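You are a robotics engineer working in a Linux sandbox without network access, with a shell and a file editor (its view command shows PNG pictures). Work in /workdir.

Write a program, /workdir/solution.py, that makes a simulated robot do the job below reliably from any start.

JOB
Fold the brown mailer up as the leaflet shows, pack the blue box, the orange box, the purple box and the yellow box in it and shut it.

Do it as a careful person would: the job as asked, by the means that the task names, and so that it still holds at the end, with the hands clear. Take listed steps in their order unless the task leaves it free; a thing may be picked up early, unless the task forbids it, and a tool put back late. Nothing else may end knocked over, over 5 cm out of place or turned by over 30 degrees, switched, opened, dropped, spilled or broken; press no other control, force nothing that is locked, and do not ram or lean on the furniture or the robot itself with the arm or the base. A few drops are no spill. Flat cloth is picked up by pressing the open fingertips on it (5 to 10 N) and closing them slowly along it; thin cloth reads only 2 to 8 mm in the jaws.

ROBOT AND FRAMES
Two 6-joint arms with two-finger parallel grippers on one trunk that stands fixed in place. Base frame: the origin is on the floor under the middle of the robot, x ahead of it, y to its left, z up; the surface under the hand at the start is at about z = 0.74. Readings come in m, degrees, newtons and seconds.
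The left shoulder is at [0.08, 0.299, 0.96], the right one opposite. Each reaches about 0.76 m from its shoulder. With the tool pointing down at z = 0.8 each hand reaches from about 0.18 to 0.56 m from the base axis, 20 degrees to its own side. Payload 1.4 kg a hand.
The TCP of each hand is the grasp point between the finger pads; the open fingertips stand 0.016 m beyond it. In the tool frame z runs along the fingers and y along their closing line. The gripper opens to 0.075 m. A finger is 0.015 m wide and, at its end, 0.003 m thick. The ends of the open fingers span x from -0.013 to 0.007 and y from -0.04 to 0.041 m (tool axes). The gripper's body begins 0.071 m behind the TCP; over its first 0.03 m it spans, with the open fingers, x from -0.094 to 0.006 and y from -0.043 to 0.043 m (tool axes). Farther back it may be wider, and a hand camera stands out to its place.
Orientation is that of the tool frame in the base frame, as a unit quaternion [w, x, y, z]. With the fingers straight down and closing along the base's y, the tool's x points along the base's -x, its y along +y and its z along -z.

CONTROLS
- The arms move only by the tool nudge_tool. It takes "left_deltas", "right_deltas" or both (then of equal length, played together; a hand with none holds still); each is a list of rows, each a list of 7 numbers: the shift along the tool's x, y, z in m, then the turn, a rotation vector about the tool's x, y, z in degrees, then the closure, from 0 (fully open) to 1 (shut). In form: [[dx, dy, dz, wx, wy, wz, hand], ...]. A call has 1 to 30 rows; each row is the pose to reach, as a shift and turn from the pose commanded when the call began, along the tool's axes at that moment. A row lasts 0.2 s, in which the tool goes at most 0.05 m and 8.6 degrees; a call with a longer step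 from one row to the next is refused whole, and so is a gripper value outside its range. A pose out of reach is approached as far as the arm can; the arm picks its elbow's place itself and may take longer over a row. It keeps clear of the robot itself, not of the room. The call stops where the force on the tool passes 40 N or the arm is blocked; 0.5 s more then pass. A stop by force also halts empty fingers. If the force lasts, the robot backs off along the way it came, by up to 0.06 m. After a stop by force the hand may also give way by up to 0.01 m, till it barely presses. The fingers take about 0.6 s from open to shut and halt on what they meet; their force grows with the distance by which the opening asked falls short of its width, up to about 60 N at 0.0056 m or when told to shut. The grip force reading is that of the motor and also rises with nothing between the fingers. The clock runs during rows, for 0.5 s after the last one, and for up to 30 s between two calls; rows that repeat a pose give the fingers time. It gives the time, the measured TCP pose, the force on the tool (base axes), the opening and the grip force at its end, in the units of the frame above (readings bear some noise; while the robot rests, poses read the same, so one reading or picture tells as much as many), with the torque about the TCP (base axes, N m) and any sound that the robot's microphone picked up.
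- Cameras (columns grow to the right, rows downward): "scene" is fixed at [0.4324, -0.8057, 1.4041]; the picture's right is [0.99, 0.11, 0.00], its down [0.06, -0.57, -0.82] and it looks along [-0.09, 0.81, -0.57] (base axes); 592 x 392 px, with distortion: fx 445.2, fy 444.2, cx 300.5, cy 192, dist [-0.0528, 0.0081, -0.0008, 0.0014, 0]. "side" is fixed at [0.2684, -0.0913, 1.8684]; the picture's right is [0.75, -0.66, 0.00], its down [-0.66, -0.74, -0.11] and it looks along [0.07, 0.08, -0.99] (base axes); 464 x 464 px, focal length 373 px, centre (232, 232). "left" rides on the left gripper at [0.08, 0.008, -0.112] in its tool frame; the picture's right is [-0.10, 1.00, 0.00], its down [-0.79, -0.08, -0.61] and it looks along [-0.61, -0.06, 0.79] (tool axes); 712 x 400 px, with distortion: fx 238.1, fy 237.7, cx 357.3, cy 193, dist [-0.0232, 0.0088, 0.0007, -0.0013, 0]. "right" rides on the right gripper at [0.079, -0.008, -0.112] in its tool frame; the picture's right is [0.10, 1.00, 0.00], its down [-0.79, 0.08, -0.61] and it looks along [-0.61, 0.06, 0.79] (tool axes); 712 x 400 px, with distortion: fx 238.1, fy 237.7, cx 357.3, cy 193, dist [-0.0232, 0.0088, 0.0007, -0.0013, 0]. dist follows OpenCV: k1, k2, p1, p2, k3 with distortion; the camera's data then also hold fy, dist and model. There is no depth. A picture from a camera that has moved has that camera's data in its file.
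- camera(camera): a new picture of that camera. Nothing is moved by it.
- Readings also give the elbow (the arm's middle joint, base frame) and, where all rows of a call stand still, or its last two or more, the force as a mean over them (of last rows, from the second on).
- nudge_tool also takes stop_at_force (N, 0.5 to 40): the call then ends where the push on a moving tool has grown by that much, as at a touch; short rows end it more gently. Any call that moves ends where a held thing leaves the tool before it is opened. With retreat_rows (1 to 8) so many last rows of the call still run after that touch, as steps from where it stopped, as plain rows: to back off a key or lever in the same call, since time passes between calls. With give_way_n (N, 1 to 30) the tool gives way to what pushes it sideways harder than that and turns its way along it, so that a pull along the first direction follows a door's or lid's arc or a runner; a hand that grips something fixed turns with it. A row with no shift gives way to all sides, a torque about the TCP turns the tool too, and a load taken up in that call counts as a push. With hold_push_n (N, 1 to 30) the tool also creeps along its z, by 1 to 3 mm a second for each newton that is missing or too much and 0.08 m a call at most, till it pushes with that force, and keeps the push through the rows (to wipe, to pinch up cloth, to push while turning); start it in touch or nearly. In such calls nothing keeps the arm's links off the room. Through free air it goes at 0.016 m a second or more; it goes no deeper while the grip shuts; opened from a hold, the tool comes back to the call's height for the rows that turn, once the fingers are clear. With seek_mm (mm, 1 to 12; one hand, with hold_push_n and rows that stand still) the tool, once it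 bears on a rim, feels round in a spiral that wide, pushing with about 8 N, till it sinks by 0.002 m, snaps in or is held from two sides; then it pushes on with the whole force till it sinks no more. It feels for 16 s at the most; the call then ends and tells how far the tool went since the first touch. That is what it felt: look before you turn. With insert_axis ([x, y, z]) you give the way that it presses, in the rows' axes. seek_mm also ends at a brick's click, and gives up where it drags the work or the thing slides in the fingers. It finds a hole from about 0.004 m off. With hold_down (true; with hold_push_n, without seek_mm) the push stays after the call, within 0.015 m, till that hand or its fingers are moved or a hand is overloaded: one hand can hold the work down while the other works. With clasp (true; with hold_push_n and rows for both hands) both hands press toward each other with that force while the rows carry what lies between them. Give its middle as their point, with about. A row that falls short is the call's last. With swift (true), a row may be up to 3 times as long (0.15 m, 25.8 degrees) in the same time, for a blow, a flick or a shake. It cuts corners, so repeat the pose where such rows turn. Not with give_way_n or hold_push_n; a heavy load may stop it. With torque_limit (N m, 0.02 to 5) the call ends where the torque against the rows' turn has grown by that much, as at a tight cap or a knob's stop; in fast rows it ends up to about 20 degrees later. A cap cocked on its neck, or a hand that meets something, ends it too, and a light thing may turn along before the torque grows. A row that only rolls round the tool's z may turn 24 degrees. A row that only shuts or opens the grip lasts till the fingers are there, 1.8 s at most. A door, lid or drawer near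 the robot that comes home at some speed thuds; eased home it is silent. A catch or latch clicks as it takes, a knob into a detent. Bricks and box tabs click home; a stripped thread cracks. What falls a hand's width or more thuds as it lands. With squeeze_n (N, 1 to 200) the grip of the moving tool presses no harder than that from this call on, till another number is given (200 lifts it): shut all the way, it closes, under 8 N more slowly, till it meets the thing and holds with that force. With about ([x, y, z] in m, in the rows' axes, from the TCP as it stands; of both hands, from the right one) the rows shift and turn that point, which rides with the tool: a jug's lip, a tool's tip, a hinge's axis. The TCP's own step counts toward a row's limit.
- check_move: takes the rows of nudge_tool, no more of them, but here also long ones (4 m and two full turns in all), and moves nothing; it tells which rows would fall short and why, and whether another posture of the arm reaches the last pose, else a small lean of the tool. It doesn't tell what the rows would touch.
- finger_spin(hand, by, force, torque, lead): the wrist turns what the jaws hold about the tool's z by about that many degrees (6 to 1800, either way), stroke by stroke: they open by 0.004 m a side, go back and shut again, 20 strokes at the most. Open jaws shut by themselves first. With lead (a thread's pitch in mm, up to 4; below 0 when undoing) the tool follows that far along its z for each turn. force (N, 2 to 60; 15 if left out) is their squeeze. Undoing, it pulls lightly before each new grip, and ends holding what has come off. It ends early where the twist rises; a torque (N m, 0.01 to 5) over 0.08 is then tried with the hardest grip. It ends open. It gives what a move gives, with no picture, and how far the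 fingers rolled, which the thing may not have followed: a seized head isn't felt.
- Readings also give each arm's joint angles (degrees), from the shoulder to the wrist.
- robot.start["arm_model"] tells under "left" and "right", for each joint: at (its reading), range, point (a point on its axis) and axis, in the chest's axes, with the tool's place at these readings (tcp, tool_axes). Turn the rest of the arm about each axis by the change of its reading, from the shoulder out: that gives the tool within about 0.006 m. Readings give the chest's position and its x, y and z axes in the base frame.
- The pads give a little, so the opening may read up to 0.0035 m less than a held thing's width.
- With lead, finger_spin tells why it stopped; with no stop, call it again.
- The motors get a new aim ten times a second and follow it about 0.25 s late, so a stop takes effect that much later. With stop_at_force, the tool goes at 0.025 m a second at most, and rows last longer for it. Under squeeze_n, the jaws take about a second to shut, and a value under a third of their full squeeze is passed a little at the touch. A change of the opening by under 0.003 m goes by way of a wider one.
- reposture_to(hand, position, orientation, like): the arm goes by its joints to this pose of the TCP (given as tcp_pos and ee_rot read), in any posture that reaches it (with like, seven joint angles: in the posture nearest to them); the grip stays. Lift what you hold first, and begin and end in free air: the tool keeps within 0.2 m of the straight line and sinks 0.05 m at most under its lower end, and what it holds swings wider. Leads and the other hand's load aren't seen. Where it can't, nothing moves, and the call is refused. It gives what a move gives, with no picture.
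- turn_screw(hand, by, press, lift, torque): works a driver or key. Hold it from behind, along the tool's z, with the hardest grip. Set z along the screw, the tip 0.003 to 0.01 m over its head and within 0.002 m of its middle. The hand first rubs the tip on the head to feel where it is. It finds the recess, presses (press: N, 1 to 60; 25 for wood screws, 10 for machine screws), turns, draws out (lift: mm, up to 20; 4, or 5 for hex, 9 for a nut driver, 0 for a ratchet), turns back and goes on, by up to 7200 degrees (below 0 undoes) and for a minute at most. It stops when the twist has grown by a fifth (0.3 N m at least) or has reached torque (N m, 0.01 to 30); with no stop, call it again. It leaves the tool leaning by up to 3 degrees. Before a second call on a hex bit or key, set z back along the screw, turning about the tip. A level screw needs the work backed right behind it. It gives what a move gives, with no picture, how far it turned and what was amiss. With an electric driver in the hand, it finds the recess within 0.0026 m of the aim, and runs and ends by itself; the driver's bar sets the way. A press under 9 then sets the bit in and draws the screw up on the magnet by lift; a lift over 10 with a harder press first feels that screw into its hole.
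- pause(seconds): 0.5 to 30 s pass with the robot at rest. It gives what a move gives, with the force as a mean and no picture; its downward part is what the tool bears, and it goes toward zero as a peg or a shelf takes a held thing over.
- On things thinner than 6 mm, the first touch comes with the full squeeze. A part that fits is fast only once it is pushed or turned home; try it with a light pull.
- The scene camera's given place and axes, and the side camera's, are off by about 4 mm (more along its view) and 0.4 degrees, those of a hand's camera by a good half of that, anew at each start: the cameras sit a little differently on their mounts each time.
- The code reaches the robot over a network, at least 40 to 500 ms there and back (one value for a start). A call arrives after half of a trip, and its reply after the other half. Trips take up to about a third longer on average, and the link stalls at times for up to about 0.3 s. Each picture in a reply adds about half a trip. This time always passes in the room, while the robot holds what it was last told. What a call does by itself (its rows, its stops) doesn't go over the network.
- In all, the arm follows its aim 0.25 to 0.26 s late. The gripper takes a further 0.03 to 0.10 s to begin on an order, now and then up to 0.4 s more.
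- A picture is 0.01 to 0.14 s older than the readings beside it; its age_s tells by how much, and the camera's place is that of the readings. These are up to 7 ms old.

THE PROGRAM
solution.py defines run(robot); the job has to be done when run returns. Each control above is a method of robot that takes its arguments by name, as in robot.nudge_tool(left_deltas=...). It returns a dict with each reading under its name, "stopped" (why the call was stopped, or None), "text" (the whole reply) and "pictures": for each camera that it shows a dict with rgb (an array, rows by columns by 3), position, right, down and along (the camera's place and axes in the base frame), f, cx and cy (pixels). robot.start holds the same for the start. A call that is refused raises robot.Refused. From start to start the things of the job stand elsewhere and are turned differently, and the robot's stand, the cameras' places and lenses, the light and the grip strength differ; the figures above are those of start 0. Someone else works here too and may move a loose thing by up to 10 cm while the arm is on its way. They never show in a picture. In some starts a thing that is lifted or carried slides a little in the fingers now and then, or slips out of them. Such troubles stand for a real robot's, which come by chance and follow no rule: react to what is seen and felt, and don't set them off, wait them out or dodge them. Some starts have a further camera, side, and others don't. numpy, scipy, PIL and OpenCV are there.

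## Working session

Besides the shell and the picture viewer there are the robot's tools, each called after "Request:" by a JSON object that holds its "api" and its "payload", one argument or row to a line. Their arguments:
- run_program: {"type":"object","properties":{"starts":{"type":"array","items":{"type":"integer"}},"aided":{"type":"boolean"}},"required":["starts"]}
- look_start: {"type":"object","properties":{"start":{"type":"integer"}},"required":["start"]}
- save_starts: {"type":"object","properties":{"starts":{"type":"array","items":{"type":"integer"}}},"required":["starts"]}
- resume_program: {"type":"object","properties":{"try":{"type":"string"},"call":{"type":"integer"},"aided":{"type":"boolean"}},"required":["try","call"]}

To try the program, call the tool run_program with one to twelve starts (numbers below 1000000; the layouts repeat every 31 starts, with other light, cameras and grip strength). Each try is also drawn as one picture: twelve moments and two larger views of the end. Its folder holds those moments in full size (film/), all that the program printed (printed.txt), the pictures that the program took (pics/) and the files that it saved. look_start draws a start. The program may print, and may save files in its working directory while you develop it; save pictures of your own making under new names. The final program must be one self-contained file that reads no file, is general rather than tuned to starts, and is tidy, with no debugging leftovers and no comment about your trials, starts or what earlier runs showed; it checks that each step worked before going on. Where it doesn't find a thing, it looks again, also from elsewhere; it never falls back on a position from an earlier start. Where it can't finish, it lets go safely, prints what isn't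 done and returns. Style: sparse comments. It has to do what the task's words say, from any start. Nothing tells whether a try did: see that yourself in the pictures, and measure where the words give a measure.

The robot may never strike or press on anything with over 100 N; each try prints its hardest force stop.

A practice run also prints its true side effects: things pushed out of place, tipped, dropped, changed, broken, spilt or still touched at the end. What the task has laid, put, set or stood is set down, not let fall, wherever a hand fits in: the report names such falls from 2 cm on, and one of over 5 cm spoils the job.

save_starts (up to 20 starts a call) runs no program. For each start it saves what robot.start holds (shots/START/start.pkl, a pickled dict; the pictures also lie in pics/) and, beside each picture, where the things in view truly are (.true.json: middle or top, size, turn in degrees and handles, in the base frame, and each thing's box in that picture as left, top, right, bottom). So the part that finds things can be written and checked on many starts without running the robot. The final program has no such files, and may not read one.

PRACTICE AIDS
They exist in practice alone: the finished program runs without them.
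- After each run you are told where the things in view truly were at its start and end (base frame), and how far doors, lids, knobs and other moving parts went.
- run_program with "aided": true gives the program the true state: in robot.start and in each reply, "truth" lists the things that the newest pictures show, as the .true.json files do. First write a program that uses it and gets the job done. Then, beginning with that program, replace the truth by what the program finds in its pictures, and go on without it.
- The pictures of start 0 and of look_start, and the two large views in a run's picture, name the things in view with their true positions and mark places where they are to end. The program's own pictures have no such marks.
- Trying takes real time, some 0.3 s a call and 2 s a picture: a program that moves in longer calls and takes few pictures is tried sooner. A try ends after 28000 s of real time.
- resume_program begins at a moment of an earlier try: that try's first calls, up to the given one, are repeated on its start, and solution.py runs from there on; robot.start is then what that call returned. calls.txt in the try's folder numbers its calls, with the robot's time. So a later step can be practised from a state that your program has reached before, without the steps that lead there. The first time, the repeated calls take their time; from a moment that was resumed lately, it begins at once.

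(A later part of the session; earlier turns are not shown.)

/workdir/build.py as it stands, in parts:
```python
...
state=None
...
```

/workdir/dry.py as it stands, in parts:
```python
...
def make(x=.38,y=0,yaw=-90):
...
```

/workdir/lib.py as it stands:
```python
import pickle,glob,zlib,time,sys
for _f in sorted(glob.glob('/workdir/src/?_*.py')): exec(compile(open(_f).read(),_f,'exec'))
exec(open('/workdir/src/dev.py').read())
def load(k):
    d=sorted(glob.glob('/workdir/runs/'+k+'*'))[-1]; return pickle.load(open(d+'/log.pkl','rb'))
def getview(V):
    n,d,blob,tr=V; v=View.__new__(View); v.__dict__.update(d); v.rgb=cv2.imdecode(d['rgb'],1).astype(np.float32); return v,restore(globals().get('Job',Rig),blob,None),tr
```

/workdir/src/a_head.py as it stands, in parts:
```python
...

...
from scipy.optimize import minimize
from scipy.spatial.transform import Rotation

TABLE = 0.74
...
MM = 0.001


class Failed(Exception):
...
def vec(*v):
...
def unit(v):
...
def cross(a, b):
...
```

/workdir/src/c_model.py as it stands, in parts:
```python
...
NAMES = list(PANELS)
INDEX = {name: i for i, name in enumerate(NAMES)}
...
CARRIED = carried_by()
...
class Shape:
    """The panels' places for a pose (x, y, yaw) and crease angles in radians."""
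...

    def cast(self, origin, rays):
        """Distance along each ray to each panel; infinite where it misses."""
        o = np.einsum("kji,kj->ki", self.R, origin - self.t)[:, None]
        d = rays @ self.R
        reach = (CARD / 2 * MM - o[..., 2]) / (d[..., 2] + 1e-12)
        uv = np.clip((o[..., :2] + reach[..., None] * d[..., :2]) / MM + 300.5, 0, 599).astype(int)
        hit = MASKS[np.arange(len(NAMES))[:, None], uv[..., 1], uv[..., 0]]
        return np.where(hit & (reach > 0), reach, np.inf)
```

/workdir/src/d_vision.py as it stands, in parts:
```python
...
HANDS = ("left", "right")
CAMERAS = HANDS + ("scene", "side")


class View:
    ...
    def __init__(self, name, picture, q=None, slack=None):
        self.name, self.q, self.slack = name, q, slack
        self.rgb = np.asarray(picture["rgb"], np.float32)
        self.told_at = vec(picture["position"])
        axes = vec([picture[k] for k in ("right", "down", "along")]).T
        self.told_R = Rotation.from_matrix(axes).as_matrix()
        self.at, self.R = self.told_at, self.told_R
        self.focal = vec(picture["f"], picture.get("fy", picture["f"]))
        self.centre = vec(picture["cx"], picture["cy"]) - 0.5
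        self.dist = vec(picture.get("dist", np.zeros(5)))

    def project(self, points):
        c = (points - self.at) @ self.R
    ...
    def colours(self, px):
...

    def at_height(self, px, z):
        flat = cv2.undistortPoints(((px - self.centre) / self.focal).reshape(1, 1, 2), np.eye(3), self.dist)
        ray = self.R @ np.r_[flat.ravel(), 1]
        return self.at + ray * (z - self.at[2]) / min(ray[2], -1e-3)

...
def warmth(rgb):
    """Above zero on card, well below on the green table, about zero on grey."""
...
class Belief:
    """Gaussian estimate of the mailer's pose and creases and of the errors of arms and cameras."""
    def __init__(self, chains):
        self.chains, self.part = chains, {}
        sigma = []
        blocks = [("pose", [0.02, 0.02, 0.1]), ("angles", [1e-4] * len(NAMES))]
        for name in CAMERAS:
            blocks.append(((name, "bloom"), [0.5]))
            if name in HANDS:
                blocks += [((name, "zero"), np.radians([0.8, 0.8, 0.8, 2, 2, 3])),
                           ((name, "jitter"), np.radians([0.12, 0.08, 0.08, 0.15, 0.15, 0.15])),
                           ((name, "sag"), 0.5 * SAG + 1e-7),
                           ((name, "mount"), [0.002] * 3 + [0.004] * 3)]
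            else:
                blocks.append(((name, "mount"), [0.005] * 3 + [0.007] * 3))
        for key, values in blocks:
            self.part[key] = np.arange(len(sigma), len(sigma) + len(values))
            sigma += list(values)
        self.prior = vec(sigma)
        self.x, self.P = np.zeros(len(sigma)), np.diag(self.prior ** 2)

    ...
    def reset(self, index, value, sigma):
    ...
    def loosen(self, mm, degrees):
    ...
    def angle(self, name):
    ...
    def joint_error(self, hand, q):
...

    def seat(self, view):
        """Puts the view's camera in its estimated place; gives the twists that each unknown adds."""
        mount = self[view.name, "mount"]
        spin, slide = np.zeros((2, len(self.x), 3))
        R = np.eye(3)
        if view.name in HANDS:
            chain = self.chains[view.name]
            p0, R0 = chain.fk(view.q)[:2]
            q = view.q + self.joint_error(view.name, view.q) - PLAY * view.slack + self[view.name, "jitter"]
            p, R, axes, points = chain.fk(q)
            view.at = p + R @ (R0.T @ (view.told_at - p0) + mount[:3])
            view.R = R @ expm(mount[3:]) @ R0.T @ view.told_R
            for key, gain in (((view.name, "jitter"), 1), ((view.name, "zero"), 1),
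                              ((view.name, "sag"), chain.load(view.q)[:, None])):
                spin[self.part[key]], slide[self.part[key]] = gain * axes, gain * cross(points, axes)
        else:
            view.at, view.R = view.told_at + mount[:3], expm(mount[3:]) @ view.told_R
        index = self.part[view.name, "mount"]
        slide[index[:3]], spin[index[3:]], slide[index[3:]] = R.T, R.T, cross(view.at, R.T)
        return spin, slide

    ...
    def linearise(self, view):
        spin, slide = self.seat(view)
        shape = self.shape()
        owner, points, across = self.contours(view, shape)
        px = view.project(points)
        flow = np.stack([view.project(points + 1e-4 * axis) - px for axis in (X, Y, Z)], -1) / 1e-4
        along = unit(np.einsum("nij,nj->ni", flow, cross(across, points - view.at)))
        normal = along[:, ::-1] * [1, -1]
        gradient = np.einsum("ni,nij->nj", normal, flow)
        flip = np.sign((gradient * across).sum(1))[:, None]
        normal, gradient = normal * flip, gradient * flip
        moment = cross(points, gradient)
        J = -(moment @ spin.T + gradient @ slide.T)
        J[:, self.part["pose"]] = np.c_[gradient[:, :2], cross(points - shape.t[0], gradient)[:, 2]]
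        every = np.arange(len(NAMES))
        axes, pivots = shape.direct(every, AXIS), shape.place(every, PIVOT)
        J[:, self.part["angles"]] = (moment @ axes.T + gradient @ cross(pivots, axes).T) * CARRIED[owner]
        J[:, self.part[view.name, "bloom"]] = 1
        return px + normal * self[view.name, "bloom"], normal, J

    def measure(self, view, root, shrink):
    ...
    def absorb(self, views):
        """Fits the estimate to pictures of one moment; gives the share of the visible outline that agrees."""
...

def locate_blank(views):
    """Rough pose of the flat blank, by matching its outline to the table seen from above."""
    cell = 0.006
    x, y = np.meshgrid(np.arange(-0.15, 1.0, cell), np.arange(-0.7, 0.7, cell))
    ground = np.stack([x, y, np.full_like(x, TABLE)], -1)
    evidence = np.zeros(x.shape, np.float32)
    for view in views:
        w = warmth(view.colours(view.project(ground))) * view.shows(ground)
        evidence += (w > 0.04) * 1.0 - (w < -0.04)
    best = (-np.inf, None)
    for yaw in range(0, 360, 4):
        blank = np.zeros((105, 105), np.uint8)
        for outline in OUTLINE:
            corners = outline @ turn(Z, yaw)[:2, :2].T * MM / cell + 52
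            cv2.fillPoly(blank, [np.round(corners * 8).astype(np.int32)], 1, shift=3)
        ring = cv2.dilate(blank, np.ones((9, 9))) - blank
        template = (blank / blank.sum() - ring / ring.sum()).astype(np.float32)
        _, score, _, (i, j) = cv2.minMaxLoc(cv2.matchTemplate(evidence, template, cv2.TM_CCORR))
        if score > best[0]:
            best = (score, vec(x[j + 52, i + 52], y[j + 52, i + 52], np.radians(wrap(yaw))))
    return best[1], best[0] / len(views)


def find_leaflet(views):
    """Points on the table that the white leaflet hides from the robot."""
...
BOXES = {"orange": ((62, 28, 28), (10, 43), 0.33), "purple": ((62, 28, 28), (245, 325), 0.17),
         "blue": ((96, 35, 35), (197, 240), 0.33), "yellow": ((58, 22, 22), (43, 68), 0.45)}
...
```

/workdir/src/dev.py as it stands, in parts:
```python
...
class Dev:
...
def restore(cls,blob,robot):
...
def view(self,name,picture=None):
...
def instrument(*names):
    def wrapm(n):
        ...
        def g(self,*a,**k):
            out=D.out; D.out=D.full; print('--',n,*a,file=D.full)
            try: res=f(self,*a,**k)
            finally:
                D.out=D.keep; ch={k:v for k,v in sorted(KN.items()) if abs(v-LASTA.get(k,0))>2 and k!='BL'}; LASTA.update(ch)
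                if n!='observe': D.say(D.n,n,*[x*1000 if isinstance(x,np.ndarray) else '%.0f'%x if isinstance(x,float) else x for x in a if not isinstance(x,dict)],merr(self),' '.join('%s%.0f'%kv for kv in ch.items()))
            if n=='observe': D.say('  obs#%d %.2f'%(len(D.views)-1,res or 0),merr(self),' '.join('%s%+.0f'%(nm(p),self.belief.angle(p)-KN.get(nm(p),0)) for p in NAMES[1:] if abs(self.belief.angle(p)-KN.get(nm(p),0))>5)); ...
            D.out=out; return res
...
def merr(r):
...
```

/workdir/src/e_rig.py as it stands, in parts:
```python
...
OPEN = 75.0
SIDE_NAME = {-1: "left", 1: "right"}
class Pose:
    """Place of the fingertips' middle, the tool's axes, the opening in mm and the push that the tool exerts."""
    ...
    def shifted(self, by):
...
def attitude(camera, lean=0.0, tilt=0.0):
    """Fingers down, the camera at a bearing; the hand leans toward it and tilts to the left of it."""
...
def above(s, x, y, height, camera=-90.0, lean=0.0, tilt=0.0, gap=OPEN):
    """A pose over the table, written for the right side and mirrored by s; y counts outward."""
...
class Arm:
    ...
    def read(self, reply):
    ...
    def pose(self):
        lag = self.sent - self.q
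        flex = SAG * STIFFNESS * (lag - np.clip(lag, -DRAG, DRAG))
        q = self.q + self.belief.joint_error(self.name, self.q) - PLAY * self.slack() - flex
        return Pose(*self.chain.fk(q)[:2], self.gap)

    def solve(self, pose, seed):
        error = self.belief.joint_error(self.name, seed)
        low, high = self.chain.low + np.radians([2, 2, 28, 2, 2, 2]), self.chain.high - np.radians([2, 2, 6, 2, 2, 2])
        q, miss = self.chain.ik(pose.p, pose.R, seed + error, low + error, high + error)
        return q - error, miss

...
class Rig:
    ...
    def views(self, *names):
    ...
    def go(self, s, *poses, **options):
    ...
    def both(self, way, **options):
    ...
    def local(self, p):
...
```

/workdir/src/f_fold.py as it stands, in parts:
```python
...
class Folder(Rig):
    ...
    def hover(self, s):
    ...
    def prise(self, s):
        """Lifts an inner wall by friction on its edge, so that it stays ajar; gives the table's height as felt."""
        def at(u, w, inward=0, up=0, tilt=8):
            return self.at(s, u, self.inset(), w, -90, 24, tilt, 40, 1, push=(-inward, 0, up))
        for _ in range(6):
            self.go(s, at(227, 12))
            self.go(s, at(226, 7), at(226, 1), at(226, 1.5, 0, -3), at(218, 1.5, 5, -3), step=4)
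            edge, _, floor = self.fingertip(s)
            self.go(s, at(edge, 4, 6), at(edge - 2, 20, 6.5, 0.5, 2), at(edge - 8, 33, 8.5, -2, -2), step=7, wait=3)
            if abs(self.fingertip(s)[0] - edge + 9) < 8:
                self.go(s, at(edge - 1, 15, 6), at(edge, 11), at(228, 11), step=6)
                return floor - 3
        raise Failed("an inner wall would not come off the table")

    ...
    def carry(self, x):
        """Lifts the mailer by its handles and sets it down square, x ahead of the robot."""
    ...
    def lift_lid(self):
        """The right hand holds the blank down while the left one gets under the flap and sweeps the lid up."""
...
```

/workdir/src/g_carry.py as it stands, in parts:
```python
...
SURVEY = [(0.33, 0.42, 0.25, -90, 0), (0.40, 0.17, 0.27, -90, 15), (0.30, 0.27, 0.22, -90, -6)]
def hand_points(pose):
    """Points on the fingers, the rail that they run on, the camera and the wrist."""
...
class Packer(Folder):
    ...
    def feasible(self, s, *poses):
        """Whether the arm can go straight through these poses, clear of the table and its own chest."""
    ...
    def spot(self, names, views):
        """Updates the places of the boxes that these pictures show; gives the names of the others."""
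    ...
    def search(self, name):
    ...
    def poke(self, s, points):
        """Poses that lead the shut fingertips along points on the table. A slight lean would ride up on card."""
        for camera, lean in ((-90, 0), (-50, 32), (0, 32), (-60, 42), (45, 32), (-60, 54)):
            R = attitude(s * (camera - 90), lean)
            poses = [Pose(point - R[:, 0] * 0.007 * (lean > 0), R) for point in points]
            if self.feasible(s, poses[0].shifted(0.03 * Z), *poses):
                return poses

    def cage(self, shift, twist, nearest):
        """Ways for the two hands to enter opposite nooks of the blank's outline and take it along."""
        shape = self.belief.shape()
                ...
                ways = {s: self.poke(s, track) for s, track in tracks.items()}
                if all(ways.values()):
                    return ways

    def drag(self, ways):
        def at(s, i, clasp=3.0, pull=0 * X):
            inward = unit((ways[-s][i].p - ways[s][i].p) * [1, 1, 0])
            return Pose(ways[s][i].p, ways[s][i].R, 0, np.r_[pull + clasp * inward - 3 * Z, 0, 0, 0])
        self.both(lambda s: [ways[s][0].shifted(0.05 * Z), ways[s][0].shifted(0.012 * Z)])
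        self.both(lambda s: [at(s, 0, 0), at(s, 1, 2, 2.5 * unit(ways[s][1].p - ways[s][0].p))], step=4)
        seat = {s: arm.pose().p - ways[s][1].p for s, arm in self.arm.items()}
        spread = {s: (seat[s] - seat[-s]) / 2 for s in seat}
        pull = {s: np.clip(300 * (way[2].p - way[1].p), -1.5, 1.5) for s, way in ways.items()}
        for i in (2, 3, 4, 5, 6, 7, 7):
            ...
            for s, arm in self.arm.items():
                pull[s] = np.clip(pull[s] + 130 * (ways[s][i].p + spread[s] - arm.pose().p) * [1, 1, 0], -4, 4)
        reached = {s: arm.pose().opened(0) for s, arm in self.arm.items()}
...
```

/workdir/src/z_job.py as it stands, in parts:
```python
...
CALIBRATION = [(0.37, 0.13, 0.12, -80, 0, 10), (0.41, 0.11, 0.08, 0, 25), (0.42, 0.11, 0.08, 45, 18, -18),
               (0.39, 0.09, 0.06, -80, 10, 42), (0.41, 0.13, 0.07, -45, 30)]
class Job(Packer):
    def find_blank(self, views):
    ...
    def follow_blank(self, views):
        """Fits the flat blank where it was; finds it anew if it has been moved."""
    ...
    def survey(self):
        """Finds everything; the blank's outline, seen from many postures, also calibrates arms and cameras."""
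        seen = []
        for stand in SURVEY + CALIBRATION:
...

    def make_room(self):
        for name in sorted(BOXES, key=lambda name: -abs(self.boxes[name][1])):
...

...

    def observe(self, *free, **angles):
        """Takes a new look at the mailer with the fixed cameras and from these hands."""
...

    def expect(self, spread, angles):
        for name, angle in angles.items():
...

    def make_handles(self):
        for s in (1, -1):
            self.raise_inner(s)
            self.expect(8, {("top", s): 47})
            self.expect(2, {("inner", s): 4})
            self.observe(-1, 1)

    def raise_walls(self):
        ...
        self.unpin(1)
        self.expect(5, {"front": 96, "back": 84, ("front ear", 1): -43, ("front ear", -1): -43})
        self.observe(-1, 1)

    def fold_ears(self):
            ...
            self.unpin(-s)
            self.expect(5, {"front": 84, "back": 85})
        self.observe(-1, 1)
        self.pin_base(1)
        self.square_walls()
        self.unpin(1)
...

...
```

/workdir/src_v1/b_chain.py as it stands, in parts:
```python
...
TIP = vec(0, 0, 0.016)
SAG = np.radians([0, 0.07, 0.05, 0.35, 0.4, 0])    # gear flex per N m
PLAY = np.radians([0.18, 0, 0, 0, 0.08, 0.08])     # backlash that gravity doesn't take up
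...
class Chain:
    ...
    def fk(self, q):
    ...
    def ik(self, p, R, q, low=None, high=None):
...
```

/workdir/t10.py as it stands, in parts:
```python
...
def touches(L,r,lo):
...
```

```bash
cd /workdir && python3 - <<'E'
s=open('src/d_vision.py').read()
s=s.replace('''        self.dist = vec(picture.get("dist", np.zeros(5)))
''','''        self.dist = vec(picture.get("dist", np.zeros(5)))
        self.told_focal, self.told_centre = self.focal, self.centre
''')
s=s.replace('''            blocks.append(((name, "bloom"), [0.5]))
''','''            blocks += [((name, "bloom"), [0.5]), ((name, "lens"), LENS)]
''')
s=s.replace('''CAMERAS = HANDS + ("scene", "side")
''','''CAMERAS = HANDS + ("scene", "side")
LENS = [0.01, 1, 1]
''')
s=s.replace("[0.002] * 3 + [0.004] * 3","[0.0025, 0.0015, 0.003] + [0.004] * 3")
s=s.replace('''        mount = self[view.name, "mount"]
''','''        mount, lens = self[view.name, "mount"], self[view.name, "lens"]
        view.focal, view.centre = view.told_focal * (1 + lens[0]), view.told_centre + lens[1:]
''')
s=s.replace('''        J[:, self.part[view.name, "bloom"]] = 1
''','''        J[:, self.part[view.name, "bloom"]] = 1
        J[:, self.part[view.name, "lens"]] = np.c_[((px - view.centre) * normal).sum(1), normal]
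''')
open('src/d_vision.py','w').write(s)
s=open('lib.py').read()
s=s.replace("v.__dict__.update(d);","v.told_focal,v.told_centre=d['focal'],d['centre']; v.__dict__.update(d);")
open('lib.py','w').write(s)
E
cat > t11.py <<'E'
from t10 import *
def tips(v,P):
    out=[]
    for px in v.project(P):
        a=np.arange(-14,14.1,.25); g=np.stack(np.meshgrid(a,a),-1)+px
        b=v.colours(g).max(-1); dark=b<(np.percentile(b,4)+np.median(b))/2
        n,lab,st,_=cv2.connectedComponentsWithStats(np.uint8(dark)); m=lab==1+st[1:,4].argmax()
        top=np.nonzero(m.any(1))[0][0]
        out.append([g[top:top+12][m[top:top+12]][:,0].mean(),g[top,0,1]])
    return vec(out)
for n in (4,14,16,20,28,30):
    L,M,V=load(f'075_start{n}'); r=restore(Job,M['survey'][1],None); B=r.belief=Belief(r.belief.chains)
    for a in r.arm.values(): a.belief=B
    W=[getview(x) for x in V if x[0]<=26]; k=len(r.fixed)+2; vs=[w[0] for w in W]
    r.find_blank(vs[:k]); sh=[B.absorb(vs[i:i+2]) for i in range(k,len(vs),2)]
    T=touches(L,r,60); Mt=[t for t in W[0][2]+W[2][2] if t['name']=='brown mailer'][0]
    print(n,r.local(vec(Mt['centre']))[:2],'%.2f'%np.mean(sh),[ '%.1f±%.1f'%(T[T[:,0]==s,2].mean(),T[T[:,0]==s,2].std()) for s in(-1,1) if len(T)])
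    for h in HANDS:
        R2=[]
        for v,r0,_ in [x for x in W if x[0].name==h][:3]:
            gap=r0.arm[-1 if h=='left' else 1].gap
            loc=vec([(7,-gap/2-1.5,0),(7,gap/2+1.5,0)])*MM; ch=B.chains[h]
            B.seat(v); p,R=ch.fk(v.q+B.joint_error(h,v.q)-PLAY*v.slack+B[h,'jitter'])[:2]; R2.append(tips(v,loc@R.T+p)-v.project(loc@R.T+p))
        print('  ',h,np.median(R2,0).ravel(),B[h,'mount']*1e3,B[h,'lens']*[100,1,1],np.degrees(B[h,'zero']),B[h,'sag'][1:5]/SAG[1:5])
E
python3 t11.py
```

```text
4 [-1.2  6.1] 0.86 ['-2.5±0.5', '-2.8±0.5']
   left [-1.   3.5 -0.5  3.2] [-2.6 -1.2  2.4  3.5  1.3  0.8] [-0.1 -0.   0.8] [ 0.6 -0.   0.7  0.2  0.9  1.5] [0.  0.  0.2 0.4]
   right [1.8 2.5 2.7 3.2] [ 0.3 -0.5 -3.5  0.   1.5  0.2] [-0.3  0.   0.4] [-1.2  0.8 -0.1  2.4 -0.9 -1.9] [-0.2  0.   0.3  0.4]
14 [-0.4  0.3] 0.85 ['-0.7±0.5', '-4.3±0.5']
   left [-0.9  3.2 -0.9  3.2] [ 5.5  1.  -5.7  2.1 -1.5 -0.5] [-0.2  0.2  0.1] [ 0.4 -0.4  0.7 -0.3  0.6 -2.9] [ 0.  -0.1  0.2  0.6]
   right [-0.9  1.   2.2  1.5] [-1.9  1.   0.2 -2.5 -1.5 -0.8] [-0.1  0.1  0.1] [ 0.1  0.6 -0.3  0.1  1.1  0.9] [0.1 0.  0.1 0.4]
16 [-2.5 -2.7] 0.70 ['-1.7±0.4', '-5.5±0.3']
   left [-0.4  4.8 -0.9  5.5] [-2.4 -1.  -2.5  1.2 -0.3  0.5] [-0.5 -0.2  0.1] [-0.2 -0.5  1.1 -2.  -0.7  2.3] [ 0.1 -0.   0.2  0.1]
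   right [0.4 5.8 3.  6.2] [ 0.1  0.5 -1.5  0.5 -1.2 -0.3] [-0.2 -0.5 -0.3] [-1.8  0.4  0.3 -0.4 -2.4  1.2] [-0.   0.   0.3  0.1]
20 [5.3 4.9] 0.84 []
   left [-2.3  2.2 -0.2  2.5] [-2.7 -0.4 -1.8 -0.8  1.1  0.5] [-0.1  0.3  0.7] [ 0.   0.9 -0.5  3.   2.5 -1.1] [-0.   0.   0.2  0.2]
   right [1.7 5.5 1.7 5.2] [ 0.5 -1.2 -0.3  0.6 -0.1  1. ] [-0.3 -0.  -0.5] [ 1.  -0.4  0.7 -0.3  0.6 -0.6] [ 0.  -0.   0.1  0.2]
28 [2.1 1.2] 0.84 ['-1.0±0.4', '-1.2±0.3']
   left [0.6 1.5 0.8 0.5] [ 0.6 -1.3 -1.9  1.5 -3.2  1.2] [-0.3  0.6 -0.2] [ 0.1  0.1 -0.  -0.7  0.3 -0.5] [0.  0.  0.1 0.3]
   right [-1.   2.8 -0.2  2.8] [-0.6 -1.  -2.1  1.1  0.3  0.8] [ 0.3 -0.1  0.4] [ 0.1 -0.3  0.6 -1.1  0.5 -0.7] [-0.1 -0.   0.1  0.4]
30 [-4.  -1.8] 0.84 ['-0.8±0.6', '-2.7±0.8']
   left [-1.  -0.8 -1.1 -1. ] [-2.4 -2.   0.5 -0.4 -2.7  1.9] [0.1 0.9 0.4] [-0.   0.4 -0.7  1.6  1.8 -1.7] [-0.3  0.   0.   0.4]
   right [-0.6  3.8 -0.   3.5] [-0.5 -1.4  2.8 -2.5 -0.5  1.1] [-0.3 -0.1  0.2] [ 0.8  0.   0.4 -1.   0.4 -1.3] [ 0.   0.  -0.   0.4]
```

```bash
cd /workdir && python3 - <<'E'
s=open('src/d_vision.py').read()
s=s.replace('''        self.told_focal, self.told_centre = self.focal, self.centre
''','')
s=s.replace('''            blocks += [((name, "bloom"), [0.5]), ((name, "lens"), LENS)]
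''','''            blocks.append(((name, "bloom"), [0.5]))
''')
s=s.replace('''LENS = [0.01, 1, 1]
''','''TOOLS, BASES, TIPROW = 0.002, 0.002, 2.2
''')
s=s.replace('''        mount, lens = self[view.name, "mount"], self[view.name, "lens"]
        view.focal, view.centre = view.told_focal * (1 + lens[0]), view.told_centre + lens[1:]
''','''        mount = self[view.name, "mount"]
''')
s=s.replace('''        J[:, self.part[view.name, "lens"]] = np.c_[((px - view.centre) * normal).sum(1), normal]
''','')
s=s.replace('''                           ((name, "sag"), 0.5 * SAG + 1e-7),
''','''                           ((name, "sag"), 0.5 * SAG + 1e-7),
                           ((name, "base"), [BASES] * 3), ((name, "tool"), [TOOLS] * 3),
''')
s=s.replace('''    def seat(self, view):''','''    def offset(self, hand, R):
        return self[hand, "base"] + R @ self[hand, "tool"]

    def correct(self, residual, sigma):
        """Kalman update that draws a function of the estimate toward zero."""
        x, error, J = self.x, residual(), []
        for step in np.eye(len(x)) * 1e-6:
            self.x = x + step
            J.append((residual() - error) / 1e-6)
        J = vec(J).T
        S = J @ self.P @ J.T + np.diag(np.square(sigma))
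        gain = self.P @ J.T @ np.linalg.inv(S) * (error @ np.linalg.solve(S, error) < 25)
        self.x, self.P = x - gain @ error, self.P - gain @ S @ gain.T

    def see_fingers(self, views, gaps):
        """Calibrates a hand's camera by where its pictures show the open fingertips."""
        view = views[0]
        chain = self.chains[view.name]

        def tips(gap):
            self.seat(view)
            p, R = chain.fk(self.true_joints(view))[:2]
            return view.project(vec([(7, k * (gap / 2 + 1.5), 0) for k in (-1, 1)]) * MM @ R.T + p
                                + self.offset(view.name, R)) + [0, TIPROW]
        seen = tips(OPEN) + np.median([find_tips(v, tips(gap)) - tips(gap) for v, gap in zip(views, gaps)], 0)
        self.correct(lambda: (tips(OPEN) - seen).ravel(), [0.35, 1.2] * 2)

    def true_joints(self, view):
        return view.q + self.joint_error(view.name, view.q) - PLAY * view.slack + self[view.name, "jitter"]

    def seat(self, view):''')
s=s.replace('''            q = view.q + self.joint_error(view.name, view.q) - PLAY * view.slack + self[view.name, "jitter"]
            p, R, axes, points = chain.fk(q)
            view.at = p + R @ (R0.T @ (view.told_at - p0) + mount[:3])
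''','''            p, R, axes, points = chain.fk(self.true_joints(view))
            view.at = p + self.offset(view.name, R) + R @ (R0.T @ (view.told_at - p0) + mount[:3])
            slide[self.part[view.name, "base"]], slide[self.part[view.name, "tool"]] = np.eye(3), R.T
''')
s=s.replace('''def locate_blank(''','''def find_tips(view, guesses):
    """The topmost dark points near the guessed pixels."""
    tips, steps = [], np.arange(-14, 14.1, 0.25)
    for guess in guesses:
        px = np.stack(np.meshgrid(steps, steps), -1) + guess
        light = view.colours(px).max(-1)
        dark = light <= (np.percentile(light, 4) + np.median(light)) / 2
        _, labels, stats, _ = cv2.connectedComponentsWithStats(np.uint8(dark))
        finger = px[labels == 1 + stats[1:, 4].argmax()]
        top = finger[:, 1].min()
        tips.append((finger[finger[:, 1] < top + 3, 0].mean(), top))
    return vec(tips)


def locate_blank(''')
open('src/d_vision.py','w').write(s)
s=open('src/e_rig.py').read()
s=s.replace("        return Pose(*self.chain.fk(q)[:2], self.gap)\n","        p, R = self.chain.fk(q)[:2]\n        return Pose(p + self.belief.offset(self.name, R), R, self.gap)\n")
s=s.replace("self.chain.ik(pose.p, pose.R, seed + error, low + error, high + error)","self.chain.ik(pose.p - self.belief.offset(self.name, pose.R), pose.R, seed + error,\n                                low + error, high + error)")
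open('src/e_rig.py','w').write(s)
s=open('src/b_chain.py').read()
s=s.replace("[0, 0.07, 0.05, 0.35, 0.4, 0]","[0, 0.07, 0.05, 0.41, 0.55, 0]")
open('src/b_chain.py','w').write(s)
E
cat > t11.py <<'E'
from t10 import *
import lib
lib.TOOLS,lib.BASES=map(float,sys.argv[1:3])
for n in (4,14,16,20,28,30):
    L,M,V=load(f'075_start{n}'); r=restore(Job,M['survey'][1],None); B=r.belief=Belief(r.belief.chains)
    for a in r.arm.values(): a.belief=B
    W=[getview(x) for x in V if x[0]<=26]; k=len(r.fixed)+2; vs=[w[0] for w in W]
    for s,h in SIDE_NAME.items():
        w=[x for x in W if x[0].name==h][:3]; B.see_fingers([x[0] for x in w],[x[1].arm[s].gap for x in w])
    r.find_blank(vs[:k]); sh=[B.absorb(vs[i:i+2]) for i in range(k,len(vs),2)]
    T=touches(L,r,60); Mt=[t for t in W[0][2]+W[2][2] if t['name']=='brown mailer'][0]
    print(n,r.local(vec(Mt['centre']))[:2],'%.3f'%np.mean(sh),[ '%.1f±%.1f'%(T[T[:,0]==s,2].mean(),T[T[:,0]==s,2].std()) for s in(-1,1) if len(T)])
    if sys.argv[3:]:
      for s,h in SIDE_NAME.items(): print('  ',W[0][1].arm[s].gap.__round__(1),B[h,'mount'][:3]*1e3,B[h,'tool']*1e3,B[h,'base']*1e3,np.degrees(B[h,'zero']))
E
python3 t11.py .002 .002 v; python3 t11.py 1e-5 1e-5 & python3 t11.py 1e-5 .003 > /tmp/o; wait; cat /tmp/o
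```

```text
4 [-0.   5.6] 0.858 ['-1.0±0.5', '-1.0±0.4']
   74.9 [-2.9 -0.5  4.1] [ 0.2 -0.7 -0.8] [-1.2  0.2  0.2] [ 0.3 -0.1  0.6  0.3  0.8  1.4]
   74.9 [ 0.2 -1.5 -2.5] [ 0.5  0.7 -1.2] [ 2.6  0.4 -1.2] [-0.9  0.4  0.1  2.6 -0.9 -1.9]
14 [-0.2  0.9] 0.845 ['0.1±0.5', '-2.0±0.5']
   74.9 [ 5.7  1.2 -5.2] [ 0.4  0.3 -0.7] [-0.6 -1.6  1.7] [ 0.2 -0.2  0.8 -0.5  0.6 -3. ]
   74.9 [-3.7  0.9  2.4] [ 1.5  0.1 -1.5] [0.4 1.6 0.8] [-0.1  0.3  0.1 -0.1  1.   0.6]
16 [-1.4 -2.1] 0.699 ['0.1±0.4', '-1.2±0.3']
   75.1 [-0.1  0.2 -1.5] [-1.5 -1.2 -0.3] [-2.2  3.5  0. ] [ 0.  -0.3  0.6 -1.7 -0.8  2.6]
   75.1 [0.6 0.2 2. ] [-0.   0.7 -1.9] [ 0.9 -3.1 -0.5] [-1.3  0.   0.3 -0.2 -2.5  1.5]
20 [2.8 5.1] 0.845 []
   75.0 [-3.6 -0.1  0.6] [ 0.8 -0.4 -1.2] [ 3.7 -0.7  1.2] [ 0.3  0.6  0.1  2.8  2.5 -1.3]
   75.0 [ 2.2 -2.3  0.4] [-1.2  0.8 -1.3] [-2.9  0.1 -0.7] [ 0.6 -0.3  0.5 -0.1  0.6 -0.6]
28 [1.7 1.3] 0.834 ['-0.7±0.5', '-0.5±0.3']
   75.0 [ 0.5 -1.9 -2.3] [ 0.5  0.3 -0.6] [ 0.2 -1.7  0.3] [-0.1 -0.   0.3 -0.9  0.3 -0.8]
   75.0 [-0.7 -0.2 -0.8] [-0.4 -1.  -1.3] [-0.2  2.1  0.1] [-0.1 -0.4  0.9 -1.2  0.5 -0.9]
30 [-2.  -1.5] 0.839 ['-1.2±0.5', '-2.0±0.8']
   75.0 [-3.8 -1.7 -0.2] [ 1.1 -0.7  0.5] [ 3.4 -2.3  0. ] [ 0.1  0.   0.1  1.3  1.8 -2.1]
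   75.0 [ 0.2 -0.5  3.5] [-0.6 -1.  -0.6] [-2.4  1.6 -0.2] [ 0.3 -0.1  0.4 -1.   0.3 -1.5]
4 [-1.   6.9] 0.857 ['-1.1±0.4', '-1.5±0.4']
14 [-0.5  0.8] 0.845 ['0.1±0.5', '-2.9±0.5']
16 [-2.5 -1.2] 0.694 ['0.5±0.4', '-1.7±0.3']
20 [5.5 6.1] 0.841 []
28 [1.7 1.5] 0.834 ['-0.9±0.4', '-0.6±0.3']
30 [-5.5 -1.9] 0.837 ['-1.4±0.6', '-1.8±0.8']
4 [0.5 5.1] 0.859 ['-1.2±0.5', '-1.3±0.4']
14 [-0.2  1.1] 0.845 ['-0.2±0.5', '-2.7±0.5']
16 [-0.8 -1. ] 0.695 ['0.3±0.4', '-1.3±0.3']
20 [1.4 5.4] 0.844 []
28 [1.6 1.6] 0.835 ['-1.0±0.5', '-0.6±0.3']
30 [-1.3 -0.9] 0.838 ['-1.2±0.5', '-2.2±0.8']
```

```bash
cd /workdir && python3 - <<'E'
s=open('src/d_vision.py').read()
s=s.replace('''TOOLS, BASES, TIPROW = 0.002, 0.002, 2.2
''','').replace("[BASES]","[0.002]").replace("[TOOLS]","[0.0015]").replace("[0, TIPROW]","[0, 2.2]").replace("gap / 2 + 1.5), 0) for k","gap / 2 + 1.6), 0) for k")
s=s.replace('''def find_tips(''','''class Silhouette:
    """Rays that met card or table, for finding a pose or a crease's angle without a good guess."""

    def __init__(self, views, belief):
        self.belief, self.bundles = belief, []
        for view in views:
            step = 5 if view.name in HANDS else 3
            px = np.stack(np.meshgrid(*[np.arange(2, size, step) for size in view.rgb.shape[1::-1]]), -1)
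            w, rays = warmth(view.colours(px)).ravel(), view.rays(px)
            ground = view.at + rays * (TABLE - view.at[2]) / np.minimum(rays[:, 2:], -0.01)
            vote = 1.0 * ((w > 0.05) & (ground[:, 0] > 0.2)) - (w < -0.04)
            near = np.linalg.norm(cross(belief.shape().t[0] - view.at, rays), axis=1) < 0.3
            self.bundles.append((view.at, rays[near & (vote != 0)], vote[near & (vote != 0)]))

    def score(self, pose, angles, bundles=None, panels=slice(None)):
        shape = Shape(pose, angles)
        return sum(np.isfinite(shape.cast(at, rays, panels)).any(0) @ vote for at, rays, vote in bundles or self.bundles)

    def relocate(self):
        pose, angles = self.belief["pose"], self.belief["angles"]
        sparse = [(at, rays[::5], vote[::5]) for at, rays, vote in self.bundles]
        for size in (1, -0.4):
            simplex = np.r_[[pose], pose + size * np.diag([0.05, 0.05, 0.3])]
            pose = minimize(lambda x: -self.score(x, angles, sparse), pose, method="Nelder-Mead",
                            options=dict(initial_simplex=simplex, maxfev=80)).x
        self.belief.reset(self.belief.part["pose"], pose, [0.008, 0.008, 0.06])

    def gauge(self, name):
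        """Takes the angle that fits the pictures best; among equals, the one nearest to the expected."""
        i, pose, angles, shape = INDEX[name], self.belief["pose"], self.belief["angles"], self.belief.shape()
        moving, free = CARRIED[:, i], []
        for at, rays, vote in self.bundles:
            keep = np.isinf(shape.cast(at, rays, ~moving)).all(0)
            free.append((at, rays[keep], vote[keep]))
        expected = self.belief.angle(name)

        def merit(degrees):
            angles[i] = np.radians(degrees)
            return self.score(pose, angles, free, moving) - 0.4 * abs(degrees - expected)
        self.belief.expect(name, max(np.arange(expected % 5 - 60, 125, 5), key=merit), 5)


def find_tips(''')
a=s.index('    def at_height'); b=s.index('    def hsv')
s=s[:a]+'''    def rays(self, px):
        flat = cv2.undistortPoints(((px - self.centre) / self.focal).reshape(-1, 1, 2), np.eye(3), self.dist)[:, 0]
        return unit(np.c_[flat, np.ones(len(flat))]) @ self.R.T

    def at_height(self, px, z):
        ray = self.rays(px)[0]
        return self.at + ray * (z - self.at[2]) / min(ray[2], -1e-3)

'''+s[b:]
open('src/d_vision.py','w').write(s)
s=open('src/c_model.py').read()
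s=s.replace("def cast(self, origin, rays):","def cast(self, origin, rays, panels=slice(None)):").replace('self.R, origin - self.t)[:, None]','self.R[panels], origin - self.t[panels])[:, None]').replace("d = rays @ self.R\n","d = rays @ self.R[panels]\n").replace("np.arange(len(NAMES))[:, None]","np.arange(len(NAMES))[panels, None]")
open('src/c_model.py','w').write(s)

s=open('src/f_fold.py').read()
s=s.replace('''                self.go(s, at(edge - 1, 15, 6), at(edge, 11), at(228, 11), step=6)
''','''                self.go(s, at(edge - 18, 42, 6, -1, -2), step=5, wait=8)
                self.go(s, at(edge - 4, 25, 2), at(230, 22), step=7)
''')
open('src/f_fold.py','w').write(s)

s=open('src/g_carry.py').read()
s=s.replace("clasp * inward - 3 * Z","clasp * inward - 6 * Z")
s=s.replace('''        self.both(lambda s: [at(s, 0, 0), at(s, 1, 2, 2.5 * unit(ways[s][1].p - ways[s][0].p))], step=4)
''','''        self.both(lambda s: [ways[s][0], at(s, 0, 0)], step=4)
        self.both(lambda s: [at(s, 1, 2, 3.5 * unit(ways[s][1].p - ways[s][0].p))], step=4)
''')
s=s.replace("np.clip(300 * (way[2].p - way[1].p), -1.5, 1.5)","3 * unit(way[2].p - way[1].p)").replace("* [1, 1, 0], -4, 4)","* [1, 1, 0], -6, 6)")
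open('src/g_carry.py','w').write(s)

s=open('src/z_job.py').read()
a=s.index('        seen = []'); b=s.index('    def make_room')
s=s[:a]+'''        pairs, gaps = [], []
        for stand in SURVEY:
            self.both(lambda s: [above(s, *stand)])
            pairs.append(self.views(-1, 1, *([] if pairs else self.fixed)))
            gaps.append([arm.gap for arm in self.arm.values()])
        for i in (0, 1):
            self.belief.see_fingers([views[i] for views in pairs], [gap[i] for gap in gaps])
        self.find_blank(pairs[0])
        for views in pairs[1:]:
            self.follow_blank(views)
        wide, close = sum(pairs, []), []
        for stand in CALIBRATION:
            self.both(lambda s: [above(s, *stand, gap=0)])
            close += self.views(-1, 1)
            self.follow_blank(close[-2:])
        for view in wide + close:
            self.belief.seat(view)
        self.leaflet = find_leaflet([view for view in wide + close if view.name in HANDS])
        for name in self.spot(BOXES, wide):
            self.search(name)

'''+s[b:]
a=s.index('    def observe'); b=s.index('    def expect')
s=s[:a]+'''    def observe(self, *creases):
        """Takes a new look at the mailer; gives the angles of these creases, whatever was expected of them."""
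        self.both(lambda s: [self.hover(s)])
        belief, views = self.belief, self.views(-1, 1, *self.fixed)
        silhouette, fits = Silhouette(views, belief), []
        belief.loosen(8, 3)
        x, P = belief.x, belief.P
        for moved in (False, True):
            belief.x, belief.P = x.copy(), P.copy()
            if moved:
                silhouette.relocate()
            for name in creases:
                silhouette.gauge(name)
            fits.append((belief.absorb(views), moved, belief.x, belief.P))
            if fits[-1][0] > 0.65:
                break
        self.agreement, _, belief.x, belief.P = max(fits)
        return [belief.angle(name) for name in creases]

'''+s[b:]
s=s.replace("self.observe(-1, 1)","self.observe()")
s=s.replace('''            self.expect(2, {("inner", s): 4})
            self.observe()
''','''            self.expect(4, {("inner", s): 8})
            if self.observe(("top", s))[0] < 25:
                raise Failed("no handle")
''')
s=s.replace('''        self.observe()
        self.lift_lid()
        self.expect(8, {"back": 43})
        self.observe()
''','''        if min(self.observe("front", "back")) < 8:
            raise Failed("rock")
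        self.lift_lid()
        self.expect(8, {"back": 43})
        if self.observe("back")[0] < 30:
            raise Failed("lift")
''')
s=s.replace('''        self.observe()
        self.carry(0.418)''','''        if self.observe("back")[0] < 70:
            raise Failed("back")
        self.carry(0.418)''')
s=s.replace('''("front ear", -1): -43})
        self.observe()''','''("front ear", -1): -43})
        if self.observe("front")[0] < 75:
            raise Failed("front")''')
s=s.replace('''        for s in (1, -1):
            self.observe()
            self.brace''','''        self.observe()
        for s in (1, -1):
            self.brace''').replace('''            self.expect(5, {"front": 84, "back": 85})
        self.observe()
''','''            self.expect(5, {"front": 84, "back": 85})
            if min(self.observe(("front ear", s), ("back ear", s))) < 55:
                raise Failed("ears")
''')
open('src/z_job.py','w').write(s)
s=open('src/dev.py').read()
s=s.replace("len(D.views)-1,res or 0)","len(D.views)-1,self.agreement)").replace("'  obs#%d %.2f'%(","'  %d obs#%d %.2f'%(D.n,")
s=s.replace("merr(self),' '.join('%s%.0f'%kv","merr(self) if n!='park' else '',' '.join('%s%.0f'%kv")
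open('src/dev.py','w').write(s)
s=open('lib.py').read()
s=s.replace("v.told_focal,v.told_centre=d['focal'],d['centre']; ","")
open('lib.py','w').write(s)
E
cat > t12.py <<'E'
from dry import *
r=make(.378,.014,171)
import itertools
for s in (-1,1):
  for y in (.13,.04,-.04):
    print(s,y,[(c,l,min([x for x in np.arange(.2,.3,.005) if r.feasible(s,above(s,x,y,.003,c,l,t,0))],default=0).__round__(3)) for c,l,t in((-90,0,0),(-90,-32,0),(0,32,0),(45,32,0),(70,32,0),(0,0,20),(0,32,20),(-60,-32,0))])
E
python3 t12.py | sed 's/np.float64//g'
```

```text
-1 0.13 [(-90, 0, 0), (-90, -32, (0.2)), (0, 32, (0.255)), (45, 32, (0.26)), (70, 32, 0), (0, 0, (0.22)), (0, 32, (0.225)), (-60, -32, (0.2))]
-1 0.04 [(-90, 0, 0), (-90, -32, (0.2)), (0, 32, (0.255)), (45, 32, (0.26)), (70, 32, 0), (0, 0, (0.22)), (0, 32, (0.225)), (-60, -32, (0.2))]
-1 -0.04 [(-90, 0, 0), (-90, -32, (0.2)), (0, 32, (0.255)), (45, 32, (0.26)), (70, 32, (0.255)), (0, 0, (0.22)), (0, 32, (0.225)), (-60, -32, (0.2))]
1 0.13 [(-90, 0, 0), (-90, -32, (0.2)), (0, 32, (0.255)), (45, 32, 0), (70, 32, 0), (0, 0, (0.22)), (0, 32, (0.225)), (-60, -32, (0.2))]
1 0.04 [(-90, 0, 0), (-90, -32, (0.2)), (0, 32, (0.255)), (45, 32, 0), (70, 32, 0), (0, 0, (0.22)), (0, 32, (0.225)), (-60, -32, (0.2))]
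1 -0.04 [(-90, 0, 0), (-90, -32, (0.2)), (0, 32, (0.255)), (45, 32, 0), (70, 32, 0), (0, 0, (0.22)), (0, 32, (0.225)), (-60, -32, (0.2))]
```

```bash
cd /workdir && python3 - <<'E'
s=open('src/g_carry.py').read()
s=s.replace('''        for camera, lean in ((-90, 0), (-50, 32), (0, 32), (-60, 42), (45, 32), (-60, 54)):
            R = attitude(s * (camera - 90), lean)
''','''        for camera, lean, tilt in ((-90, 0, 0), (-50, 32, 0), (0, 0, 28), (-60, 42, 0), (-60, 54, 0)):
            R = attitude(s * (camera - 90), lean, s * tilt)
''')
open('src/g_carry.py','w').write(s)
E
python3 t8.py 28 30 4; python3 build.py j3
```

```text
layout 28 (27 100 30) 12 drag:207 right MISS 2 q[25. 72. 30. 75. 90. 25.]
(0 0 64) 16 drag:197 LEAD0.81
17 drag:202 LEAD0.76
18 drag:202 LEAD0.84
24 drag:207 right LIMIT
(23 0 27) 4s
layout 30 (17 -74 62) 4 drag:197 arms 30
5 drag:202 arms 32
9 drag:202 arms 20
10 drag:202 arms 18
11 drag:202 arms 21
12 drag:207 arms 18
(0 0 56) 15 drag:196 LEAD0.90
16 drag:197 LEAD0.63
17 drag:202 LEAD0.65
18 drag:202 LEAD0.71
19 drag:202 LEAD0.79
20 drag:202 LEAD0.90
24 drag:207 right MISS 3 q[ 17.  61.  57.  86.  82. -75.]
25 square_blank:59 right MISS 1 q[ 17.  60.  58.  86.  81. -69.]
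(0 0 37) 28 drag:197 LEAD0.71 arms 34
29 drag:202 LEAD0.78
30 drag:202 LEAD0.81
31 drag:202 LEAD0.84
32 drag:202 LEAD0.89
33 drag:202 LEAD0.92
(20 0 20) 10s
layout 4 (25 -1 -7) 1s
```

```bash
cd /workdir && python3 - <<'E'
s=open('src/g_carry.py').read()
s=s.replace("(0, 0, 28), (-60, 42, 0), (-60, 54, 0)):","(-60, 42, 0), (-60, 54, 0), (0, 0, 0), (0, 0, 14)):")
s=s.replace('''                if all(ways.values()):
''','''                if all(ways.values()) and min(cdist(hand_points(a), hand_points(b)).min()
                                              for a, b in zip(*ways.values())) > 0.07:
''')
s=s.replace("poses[0].shifted(0.03 * Z), *poses):\n                return poses","poses[0].shifted(0.04 * Z), *poses, poses[-1].shifted(0.04 * Z)):\n                return poses")
open('src/g_carry.py','w').write(s)
s=open('src/a_head.py').read()
s=s.replace("from scipy.spatial.transform","from scipy.spatial.distance import cdist\nfrom scipy.spatial.transform")
open('src/a_head.py','w').write(s)
E
python3 t8.py 28 30 14; python3 build.py j3
```

```text
layout 28 (27 100 20) (0 0 73) 16 drag:198 LEAD0.75
17 drag:203 LEAD0.74
18 drag:203 LEAD0.83
(23 0 28) 5s
layout 30 (17 -74 94) 2 drag:196 left MISS 2 q[ 10.  69.  37.  86.  88. -81.]
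9 drag:203 LEAD0.91
10 drag:203 LEAD0.83
11 drag:203 LEAD0.78
(0 0 62) 16 drag:198 LEAD0.84
17 drag:203 LEAD0.77
18 drag:203 LEAD0.84
(20 0 20) 5s
layout 14 (-64 -148 -13) 3 drag:197 LEAD0.88
4 drag:198 LEAD0.84
5 drag:203 LEAD0.76
6 drag:203 LEAD0.77
7 drag:203 LEAD0.77
8 drag:203 LEAD0.78
9 drag:203 LEAD0.78
10 drag:203 LEAD0.76
11 drag:203 LEAD0.75
1s
```

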